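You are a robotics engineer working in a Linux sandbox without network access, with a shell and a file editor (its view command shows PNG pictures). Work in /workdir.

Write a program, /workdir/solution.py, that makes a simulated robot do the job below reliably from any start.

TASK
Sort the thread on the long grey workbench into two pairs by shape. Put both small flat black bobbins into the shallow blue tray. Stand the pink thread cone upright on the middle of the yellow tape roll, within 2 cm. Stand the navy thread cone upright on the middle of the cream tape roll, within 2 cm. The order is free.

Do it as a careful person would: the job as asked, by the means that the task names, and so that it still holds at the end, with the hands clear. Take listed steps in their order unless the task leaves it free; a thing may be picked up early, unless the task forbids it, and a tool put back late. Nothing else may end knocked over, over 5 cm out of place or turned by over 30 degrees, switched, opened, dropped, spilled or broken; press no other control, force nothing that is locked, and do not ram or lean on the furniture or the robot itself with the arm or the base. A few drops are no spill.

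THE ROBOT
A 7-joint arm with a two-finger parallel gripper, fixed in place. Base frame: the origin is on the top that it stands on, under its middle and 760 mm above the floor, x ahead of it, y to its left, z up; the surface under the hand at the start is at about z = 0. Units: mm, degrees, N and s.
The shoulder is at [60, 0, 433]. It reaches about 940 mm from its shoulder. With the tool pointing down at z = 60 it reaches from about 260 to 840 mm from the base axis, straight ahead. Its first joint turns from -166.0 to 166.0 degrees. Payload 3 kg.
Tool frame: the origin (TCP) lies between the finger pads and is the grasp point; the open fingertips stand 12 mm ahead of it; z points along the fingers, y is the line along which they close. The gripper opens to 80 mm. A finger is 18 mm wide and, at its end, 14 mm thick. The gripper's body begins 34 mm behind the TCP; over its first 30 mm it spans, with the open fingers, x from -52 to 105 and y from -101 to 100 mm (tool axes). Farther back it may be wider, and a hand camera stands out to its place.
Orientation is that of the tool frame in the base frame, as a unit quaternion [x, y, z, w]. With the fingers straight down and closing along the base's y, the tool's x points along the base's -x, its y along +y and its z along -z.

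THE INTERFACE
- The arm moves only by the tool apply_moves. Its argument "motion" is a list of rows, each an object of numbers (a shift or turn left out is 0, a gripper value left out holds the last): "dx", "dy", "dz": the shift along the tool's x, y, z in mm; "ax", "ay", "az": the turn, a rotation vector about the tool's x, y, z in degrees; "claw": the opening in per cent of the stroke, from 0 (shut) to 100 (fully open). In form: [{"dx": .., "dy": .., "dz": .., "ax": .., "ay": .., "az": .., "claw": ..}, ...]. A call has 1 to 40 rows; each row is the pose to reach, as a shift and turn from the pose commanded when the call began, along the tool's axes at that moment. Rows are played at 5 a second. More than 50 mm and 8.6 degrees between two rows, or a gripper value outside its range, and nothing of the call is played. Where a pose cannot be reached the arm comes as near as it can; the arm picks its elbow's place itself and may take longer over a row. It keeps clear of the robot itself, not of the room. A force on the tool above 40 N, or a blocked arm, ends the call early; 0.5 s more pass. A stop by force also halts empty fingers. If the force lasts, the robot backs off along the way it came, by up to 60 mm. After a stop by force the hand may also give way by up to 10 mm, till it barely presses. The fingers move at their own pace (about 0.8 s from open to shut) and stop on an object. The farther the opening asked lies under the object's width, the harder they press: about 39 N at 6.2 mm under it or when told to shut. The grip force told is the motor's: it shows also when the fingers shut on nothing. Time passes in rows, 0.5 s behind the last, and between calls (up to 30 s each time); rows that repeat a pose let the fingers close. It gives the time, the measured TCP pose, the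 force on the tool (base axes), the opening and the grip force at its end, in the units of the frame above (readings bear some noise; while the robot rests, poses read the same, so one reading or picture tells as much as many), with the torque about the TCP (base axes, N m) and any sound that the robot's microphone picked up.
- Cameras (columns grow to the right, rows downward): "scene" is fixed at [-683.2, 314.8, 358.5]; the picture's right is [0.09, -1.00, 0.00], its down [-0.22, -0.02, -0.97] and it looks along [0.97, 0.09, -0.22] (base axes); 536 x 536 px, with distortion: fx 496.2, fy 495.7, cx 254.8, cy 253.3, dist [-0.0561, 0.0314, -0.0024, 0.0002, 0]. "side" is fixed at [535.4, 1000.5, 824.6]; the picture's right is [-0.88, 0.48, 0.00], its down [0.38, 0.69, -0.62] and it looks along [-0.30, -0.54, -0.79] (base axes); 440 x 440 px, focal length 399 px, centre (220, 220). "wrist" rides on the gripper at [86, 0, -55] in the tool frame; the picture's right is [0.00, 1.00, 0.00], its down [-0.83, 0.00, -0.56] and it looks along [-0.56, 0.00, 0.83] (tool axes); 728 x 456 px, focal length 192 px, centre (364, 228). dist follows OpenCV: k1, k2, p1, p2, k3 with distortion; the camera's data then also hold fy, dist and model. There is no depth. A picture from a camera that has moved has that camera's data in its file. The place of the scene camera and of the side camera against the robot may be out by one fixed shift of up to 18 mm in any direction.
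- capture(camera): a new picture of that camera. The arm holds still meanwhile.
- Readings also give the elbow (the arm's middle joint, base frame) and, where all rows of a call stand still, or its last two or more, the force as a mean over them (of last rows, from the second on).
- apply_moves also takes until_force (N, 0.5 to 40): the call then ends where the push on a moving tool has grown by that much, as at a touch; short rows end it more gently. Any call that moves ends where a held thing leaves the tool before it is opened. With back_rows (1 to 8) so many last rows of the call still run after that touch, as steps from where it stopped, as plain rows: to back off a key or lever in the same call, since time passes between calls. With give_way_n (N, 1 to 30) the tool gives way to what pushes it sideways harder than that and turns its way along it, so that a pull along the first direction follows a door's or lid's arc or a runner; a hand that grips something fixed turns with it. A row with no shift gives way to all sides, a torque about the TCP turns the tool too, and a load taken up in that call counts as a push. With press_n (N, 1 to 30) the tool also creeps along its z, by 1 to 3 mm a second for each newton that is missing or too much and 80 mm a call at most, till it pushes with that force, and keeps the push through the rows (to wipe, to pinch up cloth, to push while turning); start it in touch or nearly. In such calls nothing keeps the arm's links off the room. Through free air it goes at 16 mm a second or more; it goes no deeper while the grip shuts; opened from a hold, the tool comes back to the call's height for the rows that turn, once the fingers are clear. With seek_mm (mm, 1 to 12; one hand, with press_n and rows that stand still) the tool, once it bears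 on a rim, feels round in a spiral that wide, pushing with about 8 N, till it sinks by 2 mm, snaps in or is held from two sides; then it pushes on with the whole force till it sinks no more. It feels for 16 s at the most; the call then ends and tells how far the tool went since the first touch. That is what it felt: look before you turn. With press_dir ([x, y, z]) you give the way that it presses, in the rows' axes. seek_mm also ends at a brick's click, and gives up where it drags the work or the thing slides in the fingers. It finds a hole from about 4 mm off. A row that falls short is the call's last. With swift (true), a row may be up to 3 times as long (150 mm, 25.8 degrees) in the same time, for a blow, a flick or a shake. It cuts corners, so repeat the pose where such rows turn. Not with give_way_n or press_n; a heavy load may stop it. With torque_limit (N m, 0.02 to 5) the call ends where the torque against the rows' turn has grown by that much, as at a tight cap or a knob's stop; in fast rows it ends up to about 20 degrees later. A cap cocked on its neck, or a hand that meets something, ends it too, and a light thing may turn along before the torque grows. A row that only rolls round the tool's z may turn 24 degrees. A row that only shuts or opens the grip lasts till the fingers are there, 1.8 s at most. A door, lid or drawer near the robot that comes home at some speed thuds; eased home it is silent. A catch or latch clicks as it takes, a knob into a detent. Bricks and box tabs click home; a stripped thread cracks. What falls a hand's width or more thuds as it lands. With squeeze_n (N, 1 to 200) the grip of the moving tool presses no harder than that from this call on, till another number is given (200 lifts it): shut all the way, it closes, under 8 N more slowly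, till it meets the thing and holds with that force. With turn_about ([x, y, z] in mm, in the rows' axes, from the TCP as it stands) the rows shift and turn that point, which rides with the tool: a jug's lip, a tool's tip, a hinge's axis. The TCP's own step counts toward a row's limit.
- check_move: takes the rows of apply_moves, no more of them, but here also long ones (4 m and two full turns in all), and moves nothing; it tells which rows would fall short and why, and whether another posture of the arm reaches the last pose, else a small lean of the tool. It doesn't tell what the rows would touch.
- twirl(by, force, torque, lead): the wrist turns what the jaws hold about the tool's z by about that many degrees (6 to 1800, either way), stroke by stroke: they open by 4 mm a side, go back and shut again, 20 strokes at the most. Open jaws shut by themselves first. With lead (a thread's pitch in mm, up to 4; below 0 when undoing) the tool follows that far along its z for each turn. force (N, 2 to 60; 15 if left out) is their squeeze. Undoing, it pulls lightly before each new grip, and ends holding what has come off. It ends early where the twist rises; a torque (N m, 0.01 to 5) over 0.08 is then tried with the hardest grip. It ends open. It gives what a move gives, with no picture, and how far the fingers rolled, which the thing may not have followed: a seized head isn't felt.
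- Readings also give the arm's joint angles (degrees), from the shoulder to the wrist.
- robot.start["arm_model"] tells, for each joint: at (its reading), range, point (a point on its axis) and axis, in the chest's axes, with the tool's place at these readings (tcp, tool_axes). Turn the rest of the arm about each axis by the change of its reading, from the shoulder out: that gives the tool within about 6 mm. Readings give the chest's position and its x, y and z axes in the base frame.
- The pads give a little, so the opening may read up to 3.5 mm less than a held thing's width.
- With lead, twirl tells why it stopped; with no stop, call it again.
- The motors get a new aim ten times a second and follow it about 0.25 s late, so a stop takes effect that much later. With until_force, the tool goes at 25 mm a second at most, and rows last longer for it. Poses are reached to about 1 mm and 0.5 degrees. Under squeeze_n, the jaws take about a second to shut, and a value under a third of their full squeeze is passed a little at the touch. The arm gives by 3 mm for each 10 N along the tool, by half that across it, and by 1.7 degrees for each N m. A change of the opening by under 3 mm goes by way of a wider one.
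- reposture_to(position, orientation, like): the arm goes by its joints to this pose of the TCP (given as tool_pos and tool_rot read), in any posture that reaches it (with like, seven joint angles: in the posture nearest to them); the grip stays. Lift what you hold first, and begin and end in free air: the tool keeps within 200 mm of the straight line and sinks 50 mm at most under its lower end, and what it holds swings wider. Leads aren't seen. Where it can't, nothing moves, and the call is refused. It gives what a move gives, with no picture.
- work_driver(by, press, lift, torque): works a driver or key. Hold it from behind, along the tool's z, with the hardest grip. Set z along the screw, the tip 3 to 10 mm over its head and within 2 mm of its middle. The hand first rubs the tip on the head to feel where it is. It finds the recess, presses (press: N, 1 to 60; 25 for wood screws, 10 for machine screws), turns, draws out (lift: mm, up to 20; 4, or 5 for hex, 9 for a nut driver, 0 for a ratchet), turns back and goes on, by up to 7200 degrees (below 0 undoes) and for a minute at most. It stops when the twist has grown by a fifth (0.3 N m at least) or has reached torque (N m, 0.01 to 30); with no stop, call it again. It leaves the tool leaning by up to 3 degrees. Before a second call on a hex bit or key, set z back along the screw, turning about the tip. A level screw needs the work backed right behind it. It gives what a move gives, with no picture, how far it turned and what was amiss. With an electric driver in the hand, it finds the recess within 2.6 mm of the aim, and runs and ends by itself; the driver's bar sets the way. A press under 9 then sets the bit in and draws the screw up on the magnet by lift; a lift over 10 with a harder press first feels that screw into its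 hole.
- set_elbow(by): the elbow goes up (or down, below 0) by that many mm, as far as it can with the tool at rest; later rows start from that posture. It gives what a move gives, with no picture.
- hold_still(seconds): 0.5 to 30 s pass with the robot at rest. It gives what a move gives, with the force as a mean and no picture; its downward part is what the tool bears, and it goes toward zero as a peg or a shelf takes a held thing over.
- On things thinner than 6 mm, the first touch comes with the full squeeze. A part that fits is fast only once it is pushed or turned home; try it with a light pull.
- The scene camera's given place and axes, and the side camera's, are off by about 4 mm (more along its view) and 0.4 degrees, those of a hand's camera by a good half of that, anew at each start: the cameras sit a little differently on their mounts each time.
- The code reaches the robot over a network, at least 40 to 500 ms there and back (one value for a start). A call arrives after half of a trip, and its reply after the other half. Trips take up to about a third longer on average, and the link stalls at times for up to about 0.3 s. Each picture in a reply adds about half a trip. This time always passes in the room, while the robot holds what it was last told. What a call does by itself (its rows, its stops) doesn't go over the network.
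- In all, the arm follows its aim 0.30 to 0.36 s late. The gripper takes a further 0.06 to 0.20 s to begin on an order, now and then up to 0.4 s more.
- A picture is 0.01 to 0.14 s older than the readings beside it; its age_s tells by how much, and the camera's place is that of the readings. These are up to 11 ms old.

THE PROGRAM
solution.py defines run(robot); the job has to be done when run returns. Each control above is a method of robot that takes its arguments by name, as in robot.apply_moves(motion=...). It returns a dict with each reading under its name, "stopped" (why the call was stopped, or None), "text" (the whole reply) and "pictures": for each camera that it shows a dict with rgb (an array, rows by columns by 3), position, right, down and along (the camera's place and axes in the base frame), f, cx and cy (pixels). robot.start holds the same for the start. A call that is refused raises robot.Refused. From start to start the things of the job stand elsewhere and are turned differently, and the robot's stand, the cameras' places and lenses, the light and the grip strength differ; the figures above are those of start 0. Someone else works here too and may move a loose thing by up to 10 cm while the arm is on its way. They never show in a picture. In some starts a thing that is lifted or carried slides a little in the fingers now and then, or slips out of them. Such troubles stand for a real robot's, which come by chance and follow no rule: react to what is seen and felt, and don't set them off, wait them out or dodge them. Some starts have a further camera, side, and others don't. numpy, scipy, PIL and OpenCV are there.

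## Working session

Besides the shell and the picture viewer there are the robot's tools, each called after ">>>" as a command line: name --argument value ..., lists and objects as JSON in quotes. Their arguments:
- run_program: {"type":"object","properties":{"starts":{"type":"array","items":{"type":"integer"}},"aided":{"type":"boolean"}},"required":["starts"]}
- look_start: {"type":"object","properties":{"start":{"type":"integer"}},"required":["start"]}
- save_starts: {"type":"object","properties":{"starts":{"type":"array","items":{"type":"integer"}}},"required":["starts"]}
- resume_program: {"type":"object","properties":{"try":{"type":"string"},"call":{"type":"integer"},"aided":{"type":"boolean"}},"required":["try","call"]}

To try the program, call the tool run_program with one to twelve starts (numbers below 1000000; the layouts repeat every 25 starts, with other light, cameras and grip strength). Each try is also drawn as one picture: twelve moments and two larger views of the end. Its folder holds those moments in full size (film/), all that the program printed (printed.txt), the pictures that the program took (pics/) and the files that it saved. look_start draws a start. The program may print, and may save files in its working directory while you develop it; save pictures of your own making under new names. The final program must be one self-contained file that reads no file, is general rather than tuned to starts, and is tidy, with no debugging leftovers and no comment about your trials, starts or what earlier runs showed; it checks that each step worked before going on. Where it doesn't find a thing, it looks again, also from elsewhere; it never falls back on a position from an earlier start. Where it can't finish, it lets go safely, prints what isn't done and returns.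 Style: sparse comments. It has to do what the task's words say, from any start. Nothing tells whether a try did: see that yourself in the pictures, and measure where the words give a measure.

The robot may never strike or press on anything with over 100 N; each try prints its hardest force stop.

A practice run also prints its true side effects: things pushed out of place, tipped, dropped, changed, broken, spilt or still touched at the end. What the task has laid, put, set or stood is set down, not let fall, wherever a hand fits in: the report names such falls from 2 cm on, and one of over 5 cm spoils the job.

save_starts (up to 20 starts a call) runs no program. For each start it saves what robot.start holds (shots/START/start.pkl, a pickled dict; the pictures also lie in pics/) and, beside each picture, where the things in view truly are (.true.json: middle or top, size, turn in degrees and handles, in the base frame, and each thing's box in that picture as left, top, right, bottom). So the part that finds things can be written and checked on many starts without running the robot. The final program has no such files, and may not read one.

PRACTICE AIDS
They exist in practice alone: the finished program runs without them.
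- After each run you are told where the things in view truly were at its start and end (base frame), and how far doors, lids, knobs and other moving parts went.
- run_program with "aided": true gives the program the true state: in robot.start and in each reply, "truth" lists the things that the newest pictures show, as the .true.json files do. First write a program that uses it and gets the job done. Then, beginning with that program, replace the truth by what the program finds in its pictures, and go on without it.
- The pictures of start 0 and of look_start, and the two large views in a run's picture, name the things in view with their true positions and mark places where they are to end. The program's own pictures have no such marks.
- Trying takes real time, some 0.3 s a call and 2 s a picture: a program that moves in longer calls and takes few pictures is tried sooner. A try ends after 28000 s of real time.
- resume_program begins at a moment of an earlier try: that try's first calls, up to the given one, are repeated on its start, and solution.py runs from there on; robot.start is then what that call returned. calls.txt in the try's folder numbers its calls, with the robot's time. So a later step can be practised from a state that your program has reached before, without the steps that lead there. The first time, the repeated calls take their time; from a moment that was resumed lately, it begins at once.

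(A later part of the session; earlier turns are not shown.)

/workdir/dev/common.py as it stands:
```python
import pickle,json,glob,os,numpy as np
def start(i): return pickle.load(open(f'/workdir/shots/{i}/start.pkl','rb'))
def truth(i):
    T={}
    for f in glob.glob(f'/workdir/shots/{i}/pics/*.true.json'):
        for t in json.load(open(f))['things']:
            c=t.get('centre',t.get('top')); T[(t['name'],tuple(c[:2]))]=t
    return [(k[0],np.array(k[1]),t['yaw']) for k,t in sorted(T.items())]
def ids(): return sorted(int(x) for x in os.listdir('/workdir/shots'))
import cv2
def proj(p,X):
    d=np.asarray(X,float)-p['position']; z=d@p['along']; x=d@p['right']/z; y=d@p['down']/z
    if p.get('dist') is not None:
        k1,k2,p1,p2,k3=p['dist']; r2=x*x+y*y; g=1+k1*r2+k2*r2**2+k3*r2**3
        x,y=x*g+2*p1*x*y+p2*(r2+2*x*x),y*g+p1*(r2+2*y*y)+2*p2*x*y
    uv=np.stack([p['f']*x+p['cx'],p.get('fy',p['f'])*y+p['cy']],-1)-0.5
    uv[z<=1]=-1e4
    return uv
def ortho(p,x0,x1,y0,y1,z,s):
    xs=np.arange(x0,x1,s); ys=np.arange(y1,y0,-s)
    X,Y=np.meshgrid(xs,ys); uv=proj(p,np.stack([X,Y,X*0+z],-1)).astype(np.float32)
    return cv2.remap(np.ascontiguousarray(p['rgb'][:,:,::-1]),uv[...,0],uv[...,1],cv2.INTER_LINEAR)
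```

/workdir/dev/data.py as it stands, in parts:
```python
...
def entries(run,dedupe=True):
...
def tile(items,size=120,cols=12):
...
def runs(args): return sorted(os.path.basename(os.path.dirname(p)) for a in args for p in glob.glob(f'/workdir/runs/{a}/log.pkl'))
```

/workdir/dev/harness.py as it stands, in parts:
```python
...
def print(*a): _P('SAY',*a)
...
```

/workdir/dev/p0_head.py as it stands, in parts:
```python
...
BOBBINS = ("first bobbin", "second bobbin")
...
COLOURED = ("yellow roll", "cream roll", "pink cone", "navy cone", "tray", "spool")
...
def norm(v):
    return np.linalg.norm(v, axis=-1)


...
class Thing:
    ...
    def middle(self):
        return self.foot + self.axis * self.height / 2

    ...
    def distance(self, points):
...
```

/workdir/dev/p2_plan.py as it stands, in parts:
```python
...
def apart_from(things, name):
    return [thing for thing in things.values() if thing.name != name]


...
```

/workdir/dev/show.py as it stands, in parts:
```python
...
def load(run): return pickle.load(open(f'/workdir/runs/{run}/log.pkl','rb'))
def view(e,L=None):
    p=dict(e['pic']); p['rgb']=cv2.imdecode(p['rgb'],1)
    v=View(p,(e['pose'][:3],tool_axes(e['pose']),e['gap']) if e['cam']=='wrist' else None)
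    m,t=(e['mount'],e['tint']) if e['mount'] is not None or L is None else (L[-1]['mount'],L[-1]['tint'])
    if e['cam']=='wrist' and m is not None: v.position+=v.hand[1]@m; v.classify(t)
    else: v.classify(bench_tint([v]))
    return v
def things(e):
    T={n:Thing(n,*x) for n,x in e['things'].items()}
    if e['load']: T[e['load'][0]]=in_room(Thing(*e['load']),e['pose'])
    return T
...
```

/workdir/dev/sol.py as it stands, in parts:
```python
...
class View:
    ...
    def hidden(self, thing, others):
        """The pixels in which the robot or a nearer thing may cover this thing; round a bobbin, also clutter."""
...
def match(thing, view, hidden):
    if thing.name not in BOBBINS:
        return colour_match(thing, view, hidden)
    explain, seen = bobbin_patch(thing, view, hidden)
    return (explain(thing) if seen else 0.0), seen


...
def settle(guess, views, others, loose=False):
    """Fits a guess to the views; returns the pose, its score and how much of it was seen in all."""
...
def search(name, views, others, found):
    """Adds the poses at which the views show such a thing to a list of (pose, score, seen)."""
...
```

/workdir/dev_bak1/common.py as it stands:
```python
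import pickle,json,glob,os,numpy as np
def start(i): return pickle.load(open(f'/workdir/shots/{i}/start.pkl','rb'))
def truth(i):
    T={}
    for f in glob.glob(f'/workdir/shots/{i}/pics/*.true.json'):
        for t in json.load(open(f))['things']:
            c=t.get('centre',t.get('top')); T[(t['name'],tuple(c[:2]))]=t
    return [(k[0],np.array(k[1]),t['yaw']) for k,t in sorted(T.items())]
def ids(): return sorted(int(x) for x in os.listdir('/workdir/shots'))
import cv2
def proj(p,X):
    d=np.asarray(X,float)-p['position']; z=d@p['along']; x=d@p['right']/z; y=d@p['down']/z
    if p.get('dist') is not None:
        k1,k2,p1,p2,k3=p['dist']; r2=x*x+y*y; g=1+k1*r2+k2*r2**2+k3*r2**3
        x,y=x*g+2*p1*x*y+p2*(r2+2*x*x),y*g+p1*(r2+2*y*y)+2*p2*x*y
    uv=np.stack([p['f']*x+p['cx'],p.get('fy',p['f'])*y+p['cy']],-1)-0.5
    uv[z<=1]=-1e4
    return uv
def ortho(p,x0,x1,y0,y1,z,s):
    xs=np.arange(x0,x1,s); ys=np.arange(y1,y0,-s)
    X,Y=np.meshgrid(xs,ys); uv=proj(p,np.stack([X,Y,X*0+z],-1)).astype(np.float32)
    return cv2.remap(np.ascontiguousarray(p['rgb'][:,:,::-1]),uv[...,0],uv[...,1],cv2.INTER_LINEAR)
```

```bash
cd /workdir/runs; cut -c1-230 015_start5/out.txt | head -120
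```

```text
[8 7s] mount [ 2.1 -0.5 -0.7] tint [-6.1  0.4]
[14 22s] survey yell[412 288   7] e[ 0.3 -0.6] | crea[697 563  22] e[-0.1 -0.1] | pink[486 370  55] e[0.8 0.3] | navy[618 496  55] e[-0.2  0.4] | tray[513 679   8] e[-2.1 -1.3] | spoo[541 470  22] e[ 0.1 -0.3] | firs[307 234   5] 
[17 31s] approach first bobbin tray [307.  235.   15.3  67.5   0.  -20. ] roll 24 clear 36.0 [ 39  11   5 154 -15  35  -9]
[18 31s]   look z153  firs[306 235   5] e[0.2 1. ] 
[20 35s]   look z94  firs[307 235   5] e[0.5 0.7] 
[22 38s]   look z45  firs[306 235   5] e[0.3 0.9] 
[24 43s] pick True [306.9 235.5  15.3  67.5   0.  -20.2] 20.1
[27 52s] carry [501.1 669.9  19.3 210.    0.  -20.2] roll 153 20.1 [  44   78   21   57  -50   34 -125]
[28 52s]   look z48  tray[515 681   8] e[-0.3  0.7] 
[30 57s]   sink True dz -0.1
[31 57s]   look z19  tray[515 680   8] e[0.5 0.4] 
[36 64s]   look z201  firs[504 673   9] tilt0.3 e[-0.6  1. ] 
[40 75s] approach pink cone yellow roll [485.8 370.3  78.5  37.5   0.    0. ] roll -4 clear 81.6 [ 35  27   6 124  -5  30   6]
[41 75s]   look z178  pink[485 371  55] e[0.2 0.5] 
[43 78s]   look z139  pink[485 371  55] e[0.3 0.6] 
[45 83s]   look z79  pink[485 371  55] e[0.2 0.5] 
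[47 87s] pick True [485.2 369.9  78.8  37.4  -0.1   0.2] 46.1
[49 90s] carry [412.9 289.1  92.8  37.5  -0.1   0.2] roll -2 46.1 [ 34  26   3 143  -8  11   8]
[50 90s]   look z114  yell[413 290   7] e[0.6 0.6] held pink[414 289  89] e[-1.2 -0.1] gap 46.1 miss [ 1.1 -0.7 20.7] true [3. 0.]
[52 96s]   sink True dz -0.6
[53 96s]   look z92  yell[413 289   7] e[0.7 0.4] held pink[412 288  69] tilt0.2 e[-0.4 -1.1] gap 45.9 miss [-1.  -1.4  0.1] true [0. 0.]
[55 97s]   look z93  yell[413 290   7] e[-0.   0.7] held pink[413 290  69] tilt0.3 e[-0.8 -0.5] gap 45.9 miss [ 0.4 -0.1  0.7] true [1. 1.]
[58 101s]   alone True pink[412 289  69] tilt1.5 e[-1.6 -1.1]
[63 108s]   look z200  pink[414 290  69] tilt1.5 e[-0.4 -0.3] 
[65 112s] approach navy cone cream roll [618.7 498.5  84.5  45.    0.   22.5] roll 3 clear 54.3 [ 35  48   7  95 -10  16   2]
[66 112s]   look z178  navy[618 496  55] e[0.4 0.3] 
[68 115s]   look z136  navy[618 496  55] e[ 0.2 -0. ] 
[70 119s]   look z84  navy[618 496  55] e[0.4 0.4] 
[72 123s] pick True [618.8 495.5  84.4  45.    0.1  22.5] 46.1
[74 127s] carry [697.4 564.5 129.4  45.    0.1  22.5] roll 3 46.1 [37 72  8 52 -8 34 -1]
[75 127s]   look z150  crea[698 562  22] e[ 0.6 -0.5] held navy[696 564 120] tilt1.7 e[-1.  -1.3] T1 gap 46.1 miss [-0.7  2.6 20.7] true [0. 2.]
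[77 132s]   sink True dz 0.0
[78 132s]   look z129  crea[698 563  22] e[-0.3 -0.3] held navy[699 563 100] tilt1.5 e[-0.7 -0.6] T1 gap 46.1 miss [2.7 1.5 0.3] true [2. 1.]
[80 137s]   sink True dz -0.2
[81 137s]   look z129  crea[698 563  22] e[-0.2  0.2] held navy[697 562 100] tilt0.2 e[-0.9 -1.4] T3 gap 46.1 miss [-0.5 -1.6  0.1] true [0. 0.]
[83 139s]   look z130  crea[698 563  22] e[-0.1  0.1] held navy[697 564 100] tilt0.9 e[-1.3 -0.3] T3 gap 46.1 miss [-1.7 -0.1  0.7] true [0. 1.]
[85 141s]   look z130  crea[699 563  22] e[0.5 0.4] held navy[699 563 100] tilt1.0 e[-0.4 -0.7] T3 gap 46.1 miss [-0.6 -0.9  0.9] true [1. 1.]
[87 142s]   look z130  crea[699 564  22] e[-0.2  0.7] held navy[699 565 100] tilt1.3 e[-0.6 -0.2] T3 gap 46.1 miss [-0.2  0.3  0.6] true [1. 2.]
[90 146s]   alone True navy[698 564 100] tilt1.8 e[-0.2  0.6]
[94 152s]   look z198  navy[698 563 100] tilt1.8 e[0.2 0.2] 
[95 152s] check would fall short: row 26 (row 26: joint 2, 7 at its end (1 is at the shoulder); short by 25.0 mm and 0.0 degrees; another posture of the arm reaches the last pose)
[99 163s] approach second bobbin tray [753.  476.6  15.8 232.5   0.  -45. ] roll 198 clear 8.9 [   3   70   41   73  -54   10 -174]
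[100 163s]   look z215  seco[753 478   5] e[0.4 1.4] 
[102 170s]   look z95  seco[754 477   5] e[0.6 0.5] 
[104 174s]   look z45  seco[754 478   5] e[0.8 0.6] 
[107 180s] pick True [751.1 476.2  17.2 232.3   0.2 -45. ] 20.5
[109 187s] carry [524.6 687.   21.2 225.    0.2 -45. ] roll 169 20.5 [  68   84  -19   60    8   -5 -160]
[110 187s]   look z51  tray[515 680   8] e[-0.   0.4] 
[112 193s]   sink True dz 0.4
[113 193s]   look z22  tray[515 681   8] e[-0.  -0.4] 
[118 200s]   look z200  seco[526 688   9] tilt0.4 e[0.9 0.3] 
[123 216s] reposture [32.9, -8.5, -6.3, 136.7, 2.2, 71.5, 8.0]
[133 235s] survey yell[413 289   7] e[0.4 0.3] | crea[698 564  22] e[-0.7  1.3] | pink[414 290  69] tilt1.5 e[0.2 0.1] | navy[697 564 100] tilt1.8 e[-1.   0.9] | tray[513 679   8] e[-2.4 -1.7] | spoo[541 471  22] e[0.4 0.6] | firs
[133 235s] approach first bobbin tray None  [38 37  0 79  2 74 14]
[133 235s] pick False [599.6 428.3 319.5  23.2  -0.3 -10.1] 79.5
[136 250s] approach second bobbin tray [ 505.5 -362.8   15.3  -40.6    0.    20. ] roll -1 clear 28.6 [-34  32  -1 131  28  -3 -22]
[137 250s]   look z149 GONE seco[ 506 -363   11] tilt90.0 e[    1.  -1035.3] 
[139 253s]   look z200 GONE seco[ 506 -363   11] tilt90.0 e[    1.  -1035.3] 
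[139 253s] SAY Looking again: the second bobbin is no longer where it was
[139 253s] let_go
[152 279s] survey yell[414 289   7] e[ 0.7 -0.2] | crea[698 564  22] e[-0.6  0.9] | pink[414 290  69] tilt1.5 e[0.3 0.2] | navy[697 564 100] tilt1.8 e[-1.1  0.5] | tray[513 680   8] e[-2.3 -1. ] | spoo[541 470  22] e[0.5 0.2] | fi
[152 279s] approach first bobbin tray None  [31 38  9 78 -2 74 16]
[152 279s] pick False [601.6 430.5 320.4  23.1   0.2 -10.1] 80.1
[155 288s] approach second bobbin tray [ 508.1 -363.2   15.3  -39.1    0.    20. ] roll -0 clear 28.6 [-37  32   0 132  14  -4 -11]
[156 288s]   look z149 GONE seco[ 509 -364   11] tilt90.0 e[    3.6 -1035.6] 
[158 291s]   look z201 GONE seco[ 509 -364   11] tilt90.0 e[    3.6 -1035.6] 
[158 291s] SAY Looking again: the second bobbin is no longer where it was
[158 291s] let_go
[171 316s] survey yell[414 289   7] e[ 0.6 -0.2] | crea[698 564  22] e[-1.  1.] | pink[414 290  69] tilt1.5 e[0.2 0.2] | navy[697 564 100] tilt1.8 e[-1.3  0.6] | tray[513 680   8] e[-2.1 -1.5] | spoo[541 470  22] e[ 0.3 -0.1] | fi
[174 331s] approach first bobbin tray [ 507.7 -367.7   15.3  -41.2    0.    20. ] roll -2 clear 28.6 [-37  32  -2 132   2  -4   1]
[175 331s]   look z151 GONE firs[ 508 -368   11] tilt90.0 e[    3.2 -1040.2] 
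[177 334s]   look z198 GONE firs[ 508 -368   11] tilt90.0 e[    3.2 -1040.2] 
[177 334s] SAY Looking again: the first bobbin is no longer where it was
[177 334s] let_go
[190 361s] survey yell[414 289   7] e[ 0.7 -0.1] | crea[698 564  22] e[-0.5  0.9] | pink[414 290  69] tilt1.5 e[0.3 0. ] | navy[697 563 100] tilt1.8 e[-1.3  0.4] | tray[512 680   8] e[-2.5 -1.2] | spoo[542 470  22] e[0.5 0.2] | fi
[193 376s] approach first bobbin tray [ 507.3 -369.6   15.3  -40.1    0.    20. ] roll -1 clear 28.6 [-42  32   0 131 -14  -3  12]
[194 376s]   look z150 GONE firs[ 508 -370   11] tilt90.0 e[    2.9 -1042. ] 
[196 378s]   look z199 GONE firs[ 508 -370   11] tilt90.0 e[    2.9 -1042. ] 
[196 378s] SAY Looking again: the first bobbin is no longer where it was
[196 378s] let_go
[200 389s] reposture [31.2, -8.7, -5.9, 137.0, 2.5, 71.3, 7.6]
[210 407s] survey yell[414 289   7] e[0.6 0.2] | crea[698 564  22] e[-0.7  1. ] | pink[414 290  69] tilt1.5 e[0.2 0.2] | navy[697 564 100] tilt1.8 e[-1.3  0.7] | tray[513 680   8] e[-2.4 -0.9] | spoo[541 470  22] e[0.3 0.4] | firs
[213 416s] approach first bobbin tray [ 507.1 -366.    15.3  -39.7    0.    20. ] roll -0 clear 28.6 [-32  32  -2 129  29  -1 -23]
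[214 416s]   look z153 GONE firs[ 508 -366   11] tilt90.0 e[    2.6 -1038.5] 
[216 419s]   look z201 GONE firs[ 508 -366   11] tilt90.0 e[    2.6 -1038.5] 
[216 419s] SAY Looking again: the first bobbin is no longer where it was
[216 419s] let_go
[229 444s] survey yell[413 289   7] e[ 0.5 -0.2] | crea[698 564  22] e[-0.5  0.7] | pink[414 290  69] tilt1.5 e[ 0.1 -0. ] | navy[697 563 100] tilt1.8 e[-1.3  0.5] | tray[513 679   8] e[-1.9 -2.3] | spoo[541 470  22] e[0.3 0. ] | 
[229 444s] approach second bobbin tray None  [32 37  7 80 -2 73 16]
[229 444s] pick False [599.6 427.2 320.4  23.2  -0.1  -9.9] 79.9
[232 459s] approach first bobbin tray [ 507.  -362.5   15.3  -38.5    0.    20. ] roll 1 clear 28.6 [-36  32   0 132  16  -4 -14]
[233 459s]   look z146 GONE firs[ 508 -363   11] tilt90.0 e[    2.5 -1034.9] 
[235 463s]   look z203 GONE firs[ 508 -363   11] tilt90.0 e[    2.5 -1034.9] 
[235 463s] SAY Looking again: the first bobbin is no longer where it was
[235 463s] let_go
[248 489s] survey yell[414 289   7] e[ 0.9 -0.3] | crea[698 564  22] e[-0.5  1.2] | pink[414 290  69] tilt1.5 e[0.4 0.2] | navy[697 564 100] tilt1.8 e[-1.   0.7] | tray[513 680   8] e[-2.1 -1.4] | spoo[541 470  22] e[0.5 0.2] | fi
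[248 489s] approach second bobbin tray None  [24 38 19 79 -9 73 19]
[248 489s] pick False [601.4 427.1 318.4  23.4   0.3  -9.8] 80.1
[251 498s] approach first bobbin tray [ 507.6 -368.7   15.3  -40.6    0.    20. ] roll -1 clear 28.6 [-37  32  -1 132   4  -3  -1]
[252 498s]   look z149 GONE firs[ 508 -369   11] tilt90.0 e[    3.1 -1041.1] 
[254 501s]   look z202 GONE firs[ 508 -369   11] tilt90.0 e[    3.1 -1041.1] 
[254 501s] SAY Looking again: the first bobbin is no longer where it was
[254 501s] let_go
[278 558s] reposture [55.5, 5.7, -11.4, 136.5, -19.5, 51.4, -41.3]
[294 590s] survey yell[414 289   7] e[0.7 0. ] | crea[699 564  22] e[-0.5  1.1] | pink[414 290  69] tilt1.5 e[ 0.3 -0.1] | navy[697 564 100] tilt1.8 e[-0.9  0.7] | tray[513 679   8] e[-2.  -1.5] | spoo[542 470  22] e[0.6 0. ] | se
[294 590s] approach second bobbin tray None  [  40   28    5  107   -7   35 -165]
[294 590s] pick False [541.  470.9 270.6 214.2  -0.  -10. ] 79.8
[294 590s] approach second bobbin None None  [  40   28    5  107   -7   35 -165]
[294 590s] pick False [541.  470.9 270.6 214.2  -0.  -10. ] 79.8
[297 600s] approach pink cone None [413.7 289.6  93.2  41.3  -0.2   1.5] roll 2 clear 66.9 [ 67  14 -25 146  16  21 -14]
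[298 600s]   look z192  pink[413 290  69] tilt1.5 e[-0.6 -0.4] 
[300 603s]   look z153  pink[413 289  69] tilt1.5 e[-1.  -0.6] 
[302 607s]   look z95  pink[413 289  69] tilt1.5 e[-1.4 -0.8] 
[304 611s] pick True [411.9 288.1  92.   40.9  -0.2   1.5] 46.7
[306 616s] carry [604.4 149.8  77.3  15.   -0.   -0. ] roll -0 46.7 [ 39  41 -21 119  33  26 -23]
[308 620s]   sink True dz 1.1
[344 692s] survey yell[413 289   7] e[ 0.3 -0.3] | crea[698 564  22] e[-0.6  1. ] | navy[697 564 100] tilt1.8 e[-1.4  0.6] | tray[513 680   8] e[-2.5 -1.1] | spoo[541 470  22] e[0.2 0.3] | firs[ 511 -368   11] tilt90.0 e[    6.  -
[377 764s] survey yell[413 289   7] e[ 0.4 -0.4] | crea[698 564  22] e[-0.9  0.8] | navy[697 563 100] tilt1.8 e[-1.2  0.4] | tray[513 679   8] e[-2.4 -1.5] | spoo[542 470  22] e[ 0.6 -0.3] | firs[ 507 -366   11] tilt90.0 e[    1.5
[377 764s] SAY Not done: the first bobbin is not seen in the tray.
[377 764s] SAY Not done: the second bobbin is not seen in the tray.
```

View /workdir/runs/015_start5/film.png

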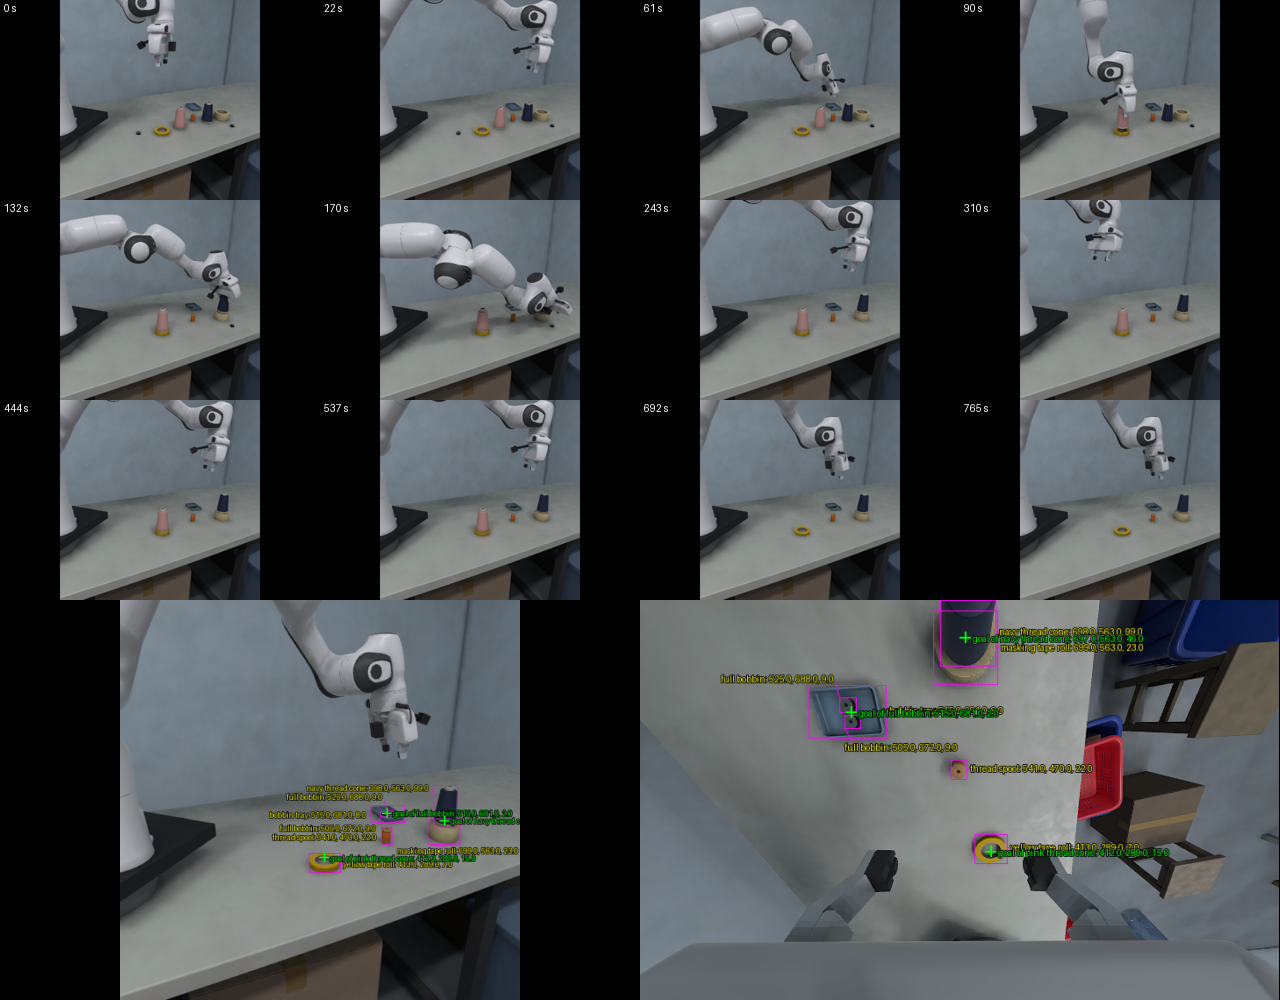

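```bash
cd /workdir/dev; grep survey ../runs/015_start5/out.txt | sed -n 2,3p | cut -c200-; cat > t_dbg.py <<'E'
from data import *
run=sys.argv[1]; ns=list(map(int,sys.argv[2].split('-')))
E=[e for e in entries(run,False) if e['cam']=='wrist' and ns[0]<=e['n']<=ns[1]]
V=[view(e) for e in E]; T=things(E[0]); items=[]
for n in sys.argv[3:]:
    n=[k for k in COLOURED+BOBBINS if k.startswith(n)][0]
    o=apart_from(T,n); f=[settle(T[n],V,o)] if n in T else []; search(n,V,o,f)
    for t,sc,seen in f[:1]+sorted(f[1:],key=lambda x:-x[1])[:5]:
        ms=[match(t,v,v.hidden(t,o)) for v in V]
        print(n,t.middle,'tilt %.0f sc %.2f seen %.2f'%(t.tilt,sc,seen),' '.join('%.2f/%.2f'%m for m in ms))
        items+=[(v,t,'%.2f/%.2f\n%d,%d'%(*m,*t.middle[:2])) for v,m in zip(V,ms)]
print([e['n'] for e in E]); tile(items)
E
python3 t_dbg.py 015_start5 123-133 fi se
```

```text
[541 471  22] e[0.4 0.6] | firs[397 320   5] e[-107.5 -352.2] | seco[ 506 -363   11] tilt90.0 e[    1.  -1035.3] missing [] open 2
oo[541 470  22] e[0.5 0.2] | firs[399 322   5] e[-106.2 -350.4] | seco[ 509 -364   11] tilt90.0 e[    3.6 -1035.6] missing [] open 2
first bobbin [502.8 672.7   9.1] tilt 0 sc 0.61 seen 3.70 0.55/0.85 0.65/0.85 0.60/1.00 0.63/1.00
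first bobbin [397.5 319.8   5. ] tilt 0 sc 0.82 seen 1.07 0.00/0.00 0.00/0.00 0.83/0.59 0.81/0.48
first bobbin [397.7 319.3   5. ] tilt 0 sc 0.82 seen 1.05 0.00/0.00 0.00/0.00 0.84/0.57 0.78/0.47
first bobbin [ 506.  -363.3   11. ] tilt 90 sc 0.80 seen 1.00 0.80/1.00 0.00/0.00 0.00/0.00 0.00/0.00
first bobbin [ 506.  -363.3   11. ] tilt 90 sc 0.80 seen 1.00 0.80/1.00 0.00/0.00 0.00/0.00 0.00/0.00
first bobbin [ 506.  -363.3   11. ] tilt 90 sc 0.80 seen 1.00 0.80/1.00 0.00/0.00 0.00/0.00 0.00/0.00
second bobbin [523.4 687.8   9.1] tilt 0 sc 0.65 seen 4.00 0.62/1.00 0.48/1.00 0.70/1.00 0.73/1.00
second bobbin [397.5 319.8   5. ] tilt 0 sc 0.82 seen 1.07 0.00/0.00 0.00/0.00 0.83/0.59 0.81/0.48
second bobbin [397.7 319.3   5. ] tilt 0 sc 0.82 seen 1.05 0.00/0.00 0.00/0.00 0.84/0.57 0.78/0.47
second bobbin [ 506.  -363.3   11. ] tilt 90 sc 0.80 seen 1.00 0.80/1.00 0.00/0.00 0.00/0.00 0.00/0.00
second bobbin [ 506.  -363.3   11. ] tilt 90 sc 0.80 seen 1.00 0.80/1.00 0.00/0.00 0.00/0.00 0.00/0.00
second bobbin [ 506.  -363.3   11. ] tilt 90 sc 0.80 seen 1.00 0.80/1.00 0.00/0.00 0.00/0.00 0.00/0.00
[124, 127, 130, 133]
```

View /workdir/pics/z.png

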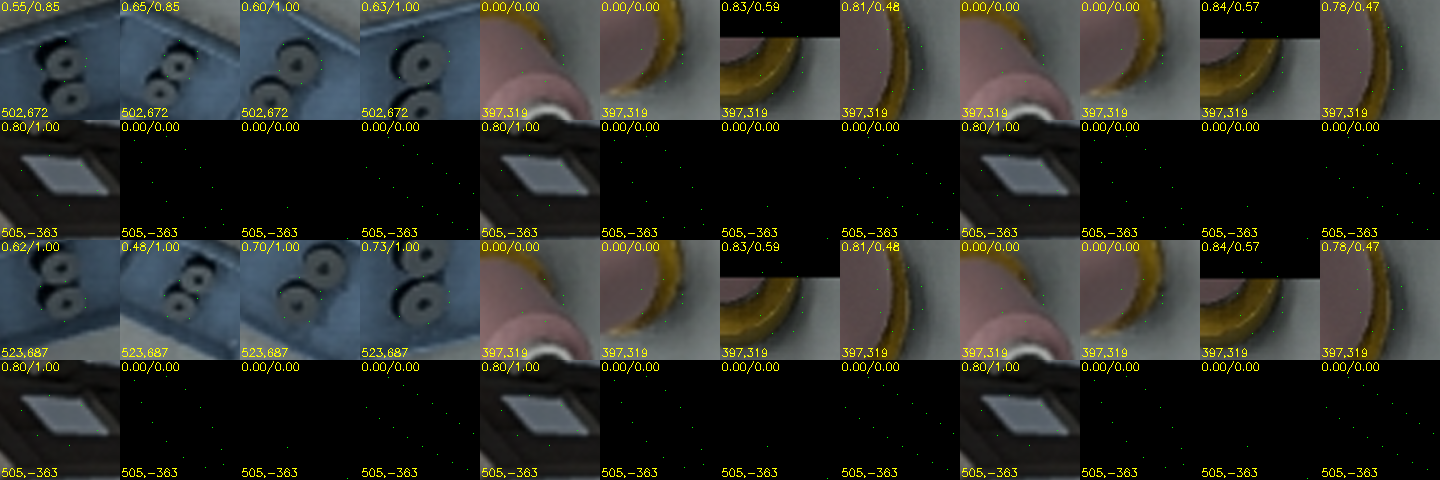

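```bash
cd /workdir/dev; cat > t_fp.py <<'E'
from data import *
out=[]
for run in runs(sys.argv[2:]):
    E=[e for e in entries(run,False) if e['cam']=='wrist']
    G=[list(g) for k,g in itertools.groupby(E,key=lambda e:'views_from' in e['stack']) if k]
    for g in G[:2]:
        g=g[:4]; V=[view(e) for e in g]; W=g[-1]['W']
        if any(getattr(t,'true_tilt',0)>20 for t in W.values()): continue
        for n in COLOURED[:-1]+BOBBINS:
            o=apart_from(W,n); f=[settle(W[n],V,o)]
            if n!=BOBBINS[1]:
                f2=[]; search(n,V,o+([W[n]] if n in BOBBINS else []),f2)
                for x in sorted(f2,key=lambda x:-x[1]):
                    if x[1]>.5 and all(norm(x[0].middle-y[0].middle)>12 for y in f): f.append(x)
            for i,(t,sc,seen) in enumerate(f):
                ms=np.array([match(t,v,v.hidden(t,o)) for v in V])
                out.append((run,g[0]['n'],n,i==0,t.middle,t.tilt,sc,seen,ms,min(x.distance(t.middle) for x in o),norm(t.middle-W[n].middle)))
pickle.dump(out,open(sys.argv[1],'wb'))
E
export OMP_NUM_THREADS=1; (python3 t_fp.py /tmp/a.pkl '011*' '008*' & python3 t_fp.py /tmp/b.pkl '009*' '015*'; wait); cat > t_fp2.py <<'E'
from data import *
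O=pickle.load(open('/tmp/a.pkl','rb'))+pickle.load(open('/tmp/b.pkl','rb'))
def p(x): print(' ',x[0],x[1],x[2][:4],x[4].round().astype(int),'t%.0f sc %.2f'%(x[5],x[6]),' '.join('%.2f/%.1f'%tuple(m) for m in x[8]),'d %.0f off %.0f'%x[9:11])
for key in ('bobbin','navy','pink','yellow','cream','tray'):
    print(key,'TRUE'); [p(x) for x in sorted([x for x in O if key in x[2] and x[3]],key=lambda x:x[6])[:6 if key=='bobbin' else 2]]
    print(key,'FALSE'); [p(x) for x in sorted([x for x in O if key in x[2] and not x[3]],key=lambda x:-x[6])[:24 if key=='bobbin' else 4]]
E
python3 t_fp2.py
```

```text
bobbin TRUE
  009_start17 41 firs [-38 191   5] t0 sc 0.00 0.00/0.0 0.00/0.0 0.00/0.0 0.00/0.0 d 168 off 0
  015_start13 133 seco [ 530 -214    9] t0 sc 0.61 0.59/1.0 0.52/1.0 0.65/1.0 0.63/1.0 d 14 off 2
  015_start5 124 firs [503 673   9] t0 sc 0.62 0.56/0.8 0.66/0.8 0.62/1.0 0.62/1.0 d 16 off 2
  015_start5 124 seco [524 688   9] t0 sc 0.64 0.62/1.0 0.46/1.0 0.70/1.0 0.73/1.0 d 13 off 1
  009_start13 110 firs [ 126 -228    5] t0 sc 0.66 0.64/1.0 0.67/1.0 0.00/0.0 0.00/0.0 d 215 off 2
  009_start13 5 seco [ 447 -600    5] t0 sc 0.67 0.80/1.0 0.59/1.0 0.72/1.0 0.57/1.0 d 135 off 2
bobbin FALSE
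  011_start14 5 firs [719 122   5] t0 sc 0.92 0.96/1.0 0.93/1.0 0.88/1.0 0.92/1.0 d -5 off 374
  011_start3 5 firs [484 172   5] t0 sc 0.88 0.92/1.0 0.85/1.0 0.87/1.0 0.89/0.6 d -5 off 245
  009_start9 5 firs [600 324   5] t0 sc 0.86 0.84/0.7 0.91/1.0 0.90/1.0 0.81/1.0 d -5 off 96
  011_start15 5 firs [634  63   5] t0 sc 0.86 0.93/1.0 0.88/1.0 0.88/1.0 0.77/1.0 d -5 off 292
  011_start3 5 firs [  77 -303   11] t90 sc 0.85 0.85/0.5 0.00/0.0 0.00/0.0 0.00/0.0 d 564 off 380
  009_start4 61 firs [ 100 -623   11] t90 sc 0.85 0.85/1.0 0.00/0.0 0.00/0.0 0.00/0.0 d 607 off 505
  009_start4 5 firs [599 -98   5] t0 sc 0.84 0.89/1.0 0.75/1.0 0.82/1.0 0.89/1.0 d -5 off 334
  008_start4 5 firs [599 -99   5] t0 sc 0.84 0.88/1.0 0.75/1.0 0.80/1.0 0.90/1.0 d -5 off 334
  015_start5 5 firs [753 479   5] t0 sc 0.84 0.82/1.0 0.00/0.0 0.80/1.0 0.89/1.0 d -5 off 510
  011_start7 5 firs [682 413   5] t0 sc 0.83 0.00/0.0 0.89/1.0 0.74/1.0 0.87/1.0 d -5 off 431
  009_start5 5 firs [ 509 -369   11] t90 sc 0.83 0.83/1.0 0.00/0.0 0.00/0.0 0.00/0.0 d 626 off 636
  015_start5 124 firs [397 320   5] t0 sc 0.83 0.00/0.0 0.00/0.0 0.83/0.6 0.82/0.5 d -4 off 368
  009_start4 61 firs [599 -99   5] t0 sc 0.82 0.89/1.0 0.76/1.0 0.74/1.0 0.90/1.0 d -5 off 333
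  009_start5 41 firs [ 508 -367   11] t90 sc 0.82 0.82/1.0 0.00/0.0 0.00/0.0 0.00/0.0 d 624 off 1040
  009_start5 5 firs [753 478   5] t0 sc 0.82 0.80/1.0 0.00/0.0 0.80/1.0 0.86/1.0 d -5 off 510
  011_start8 5 firs [579  20   5] t0 sc 0.82 0.79/1.0 0.84/1.0 0.86/1.0 0.79/1.0 d -5 off 353
  015_start5 5 firs [ 509 -369   11] t90 sc 0.81 0.81/1.0 0.00/0.0 0.00/0.0 0.00/0.0 d 627 off 637
  011_start12 5 firs [439  10   5] t0 sc 0.81 0.78/1.0 0.77/1.0 0.85/1.0 0.82/1.0 d -5 off 347
  009_start5 41 firs [753 479   5] t0 sc 0.80 0.77/1.0 0.00/0.0 0.77/1.0 0.87/1.0 d -5 off 316
  015_start5 124 firs [ 506 -363   11] t90 sc 0.80 0.80/1.0 0.00/0.0 0.00/0.0 0.00/0.0 d 620 off 1035
  011_start15 5 firs [ 125 -289    5] t0 sc 0.78 0.78/0.8 0.00/0.0 0.00/0.0 0.00/0.0 d 488 off 478
  009_start17 41 firs [ 433 -343    5] t0 sc 0.76 0.76/0.7 0.00/0.0 0.00/0.0 0.00/0.0 d 711 off 712
  008_start4 5 firs [ 111 -591   11] t90 sc 0.75 0.75/1.0 0.00/0.0 0.00/0.0 0.00/0.0 d 579 off 471
  009_start4 5 firs [ 111 -591   11] t90 sc 0.75 0.75/1.0 0.00/0.0 0.00/0.0 0.00/0.0 d 579 off 471
navy TRUE
  009_start9 87 navy [430 204  58] t0 sc 0.70 0.65/1.0 0.70/1.0 0.88/0.3 0.90/0.3 d 104 off 2
  009_start9 5 navy [430 204  58] t0 sc 0.70 0.66/1.0 0.70/1.0 0.89/0.2 0.89/0.3 d 104 off 2
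navy FALSE
  011_start12 5 navy [931  48  24] t95 sc 0.81 0.00/0.0 0.80/1.0 0.79/1.0 0.88/0.5 d 240 off 44
  015_start0 22 navy [558 717  24] t95 sc 0.79 0.94/0.6 0.79/0.4 0.63/0.4 0.78/1.0 d 142 off 44
  011_start1 5 navy [649 629  24] t95 sc 0.76 0.47/0.0 0.71/0.2 0.77/1.0 0.00/0.0 d 159 off 43
  015_start0 22 navy [540 696  24] t95 sc 0.74 0.79/0.8 0.72/0.5 0.69/0.5 0.73/1.0 d 116 off 34
pink TRUE
  015_start0 130 pink [184 365  71] t0 sc 0.87 0.87/1.0 0.86/1.0 0.00/0.0 0.00/0.0 d 57 off 2
  015_start16 118 pink [ 446 -500   71] t0 sc 0.89 0.90/1.0 0.90/1.0 0.89/1.0 0.89/1.0 d 57 off 1
pink FALSE
  015_start13 133 pink [225   6  58] t0 sc 0.92 0.93/1.0 0.91/1.0 0.00/0.0 0.00/0.0 d 44 off 13
  015_start0 130 pink [184 366  58] t0 sc 0.88 0.90/1.0 0.87/1.0 0.00/0.0 0.00/0.0 d 44 off 13
  015_start16 118 pink [ 451 -502   58] t0 sc 0.87 0.85/1.0 0.89/1.0 0.86/1.0 0.88/1.0 d 44 off 14
  015_start5 124 pink [414 289  58] t0 sc 0.79 0.77/1.0 0.74/1.0 0.55/0.1 0.92/0.6 d 44 off 13
yellow TRUE
  015_start0 130 yell [181 359   7] t0 sc 0.42 0.53/0.1 0.29/0.1 0.00/0.0 0.00/0.0 d 6 off 4
  015_start16 118 yell [ 446 -498    7] t0 sc 0.51 0.51/0.2 0.51/0.2 0.37/0.1 0.56/0.1 d 6 off 1
yellow FALSE
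  011_start12 5 yell [ 722 -784    7] t0 sc 0.83 0.83/0.6 0.00/0.0 0.00/0.0 0.00/0.0 d 831 off 1018
  011_start3 5 yell [ 619 -816    7] t0 sc 0.60 0.75/1.0 0.00/0.0 0.00/0.0 0.00/0.5 d 846 off 1225
cream TRUE
  009_start4 61 crea [ 797 -189   22] t0 sc 0.88 0.54/0.1 0.00/0.0 0.87/1.0 0.88/1.0 d 159 off 1
  008_start4 5 crea [ 797 -189   22] t0 sc 0.88 0.87/1.0 0.87/1.0 0.87/1.0 0.89/1.0 d 159 off 1
cream FALSE
tray TRUE
  015_start16 118 tray [ 213 -508    8] t0 sc 0.86 0.81/0.8 0.84/0.8 0.90/0.8 0.87/0.8 d 2 off 1
  015_start5 124 tray [513 680   8] t0 sc 0.88 0.87/0.7 0.83/0.7 0.89/0.8 0.91/0.8 d 0 off 2
tray FALSE
  011_start15 5 tray [535 406   8] t0 sc 0.56 0.64/1.0 0.61/1.0 0.52/1.0 0.51/1.0 d 127 off 25
  015_start0 22 tray [407 656   8] t0 sc 0.50 0.54/0.7 0.00/0.0 0.49/1.0 0.50/1.0 d 88 off 24
```

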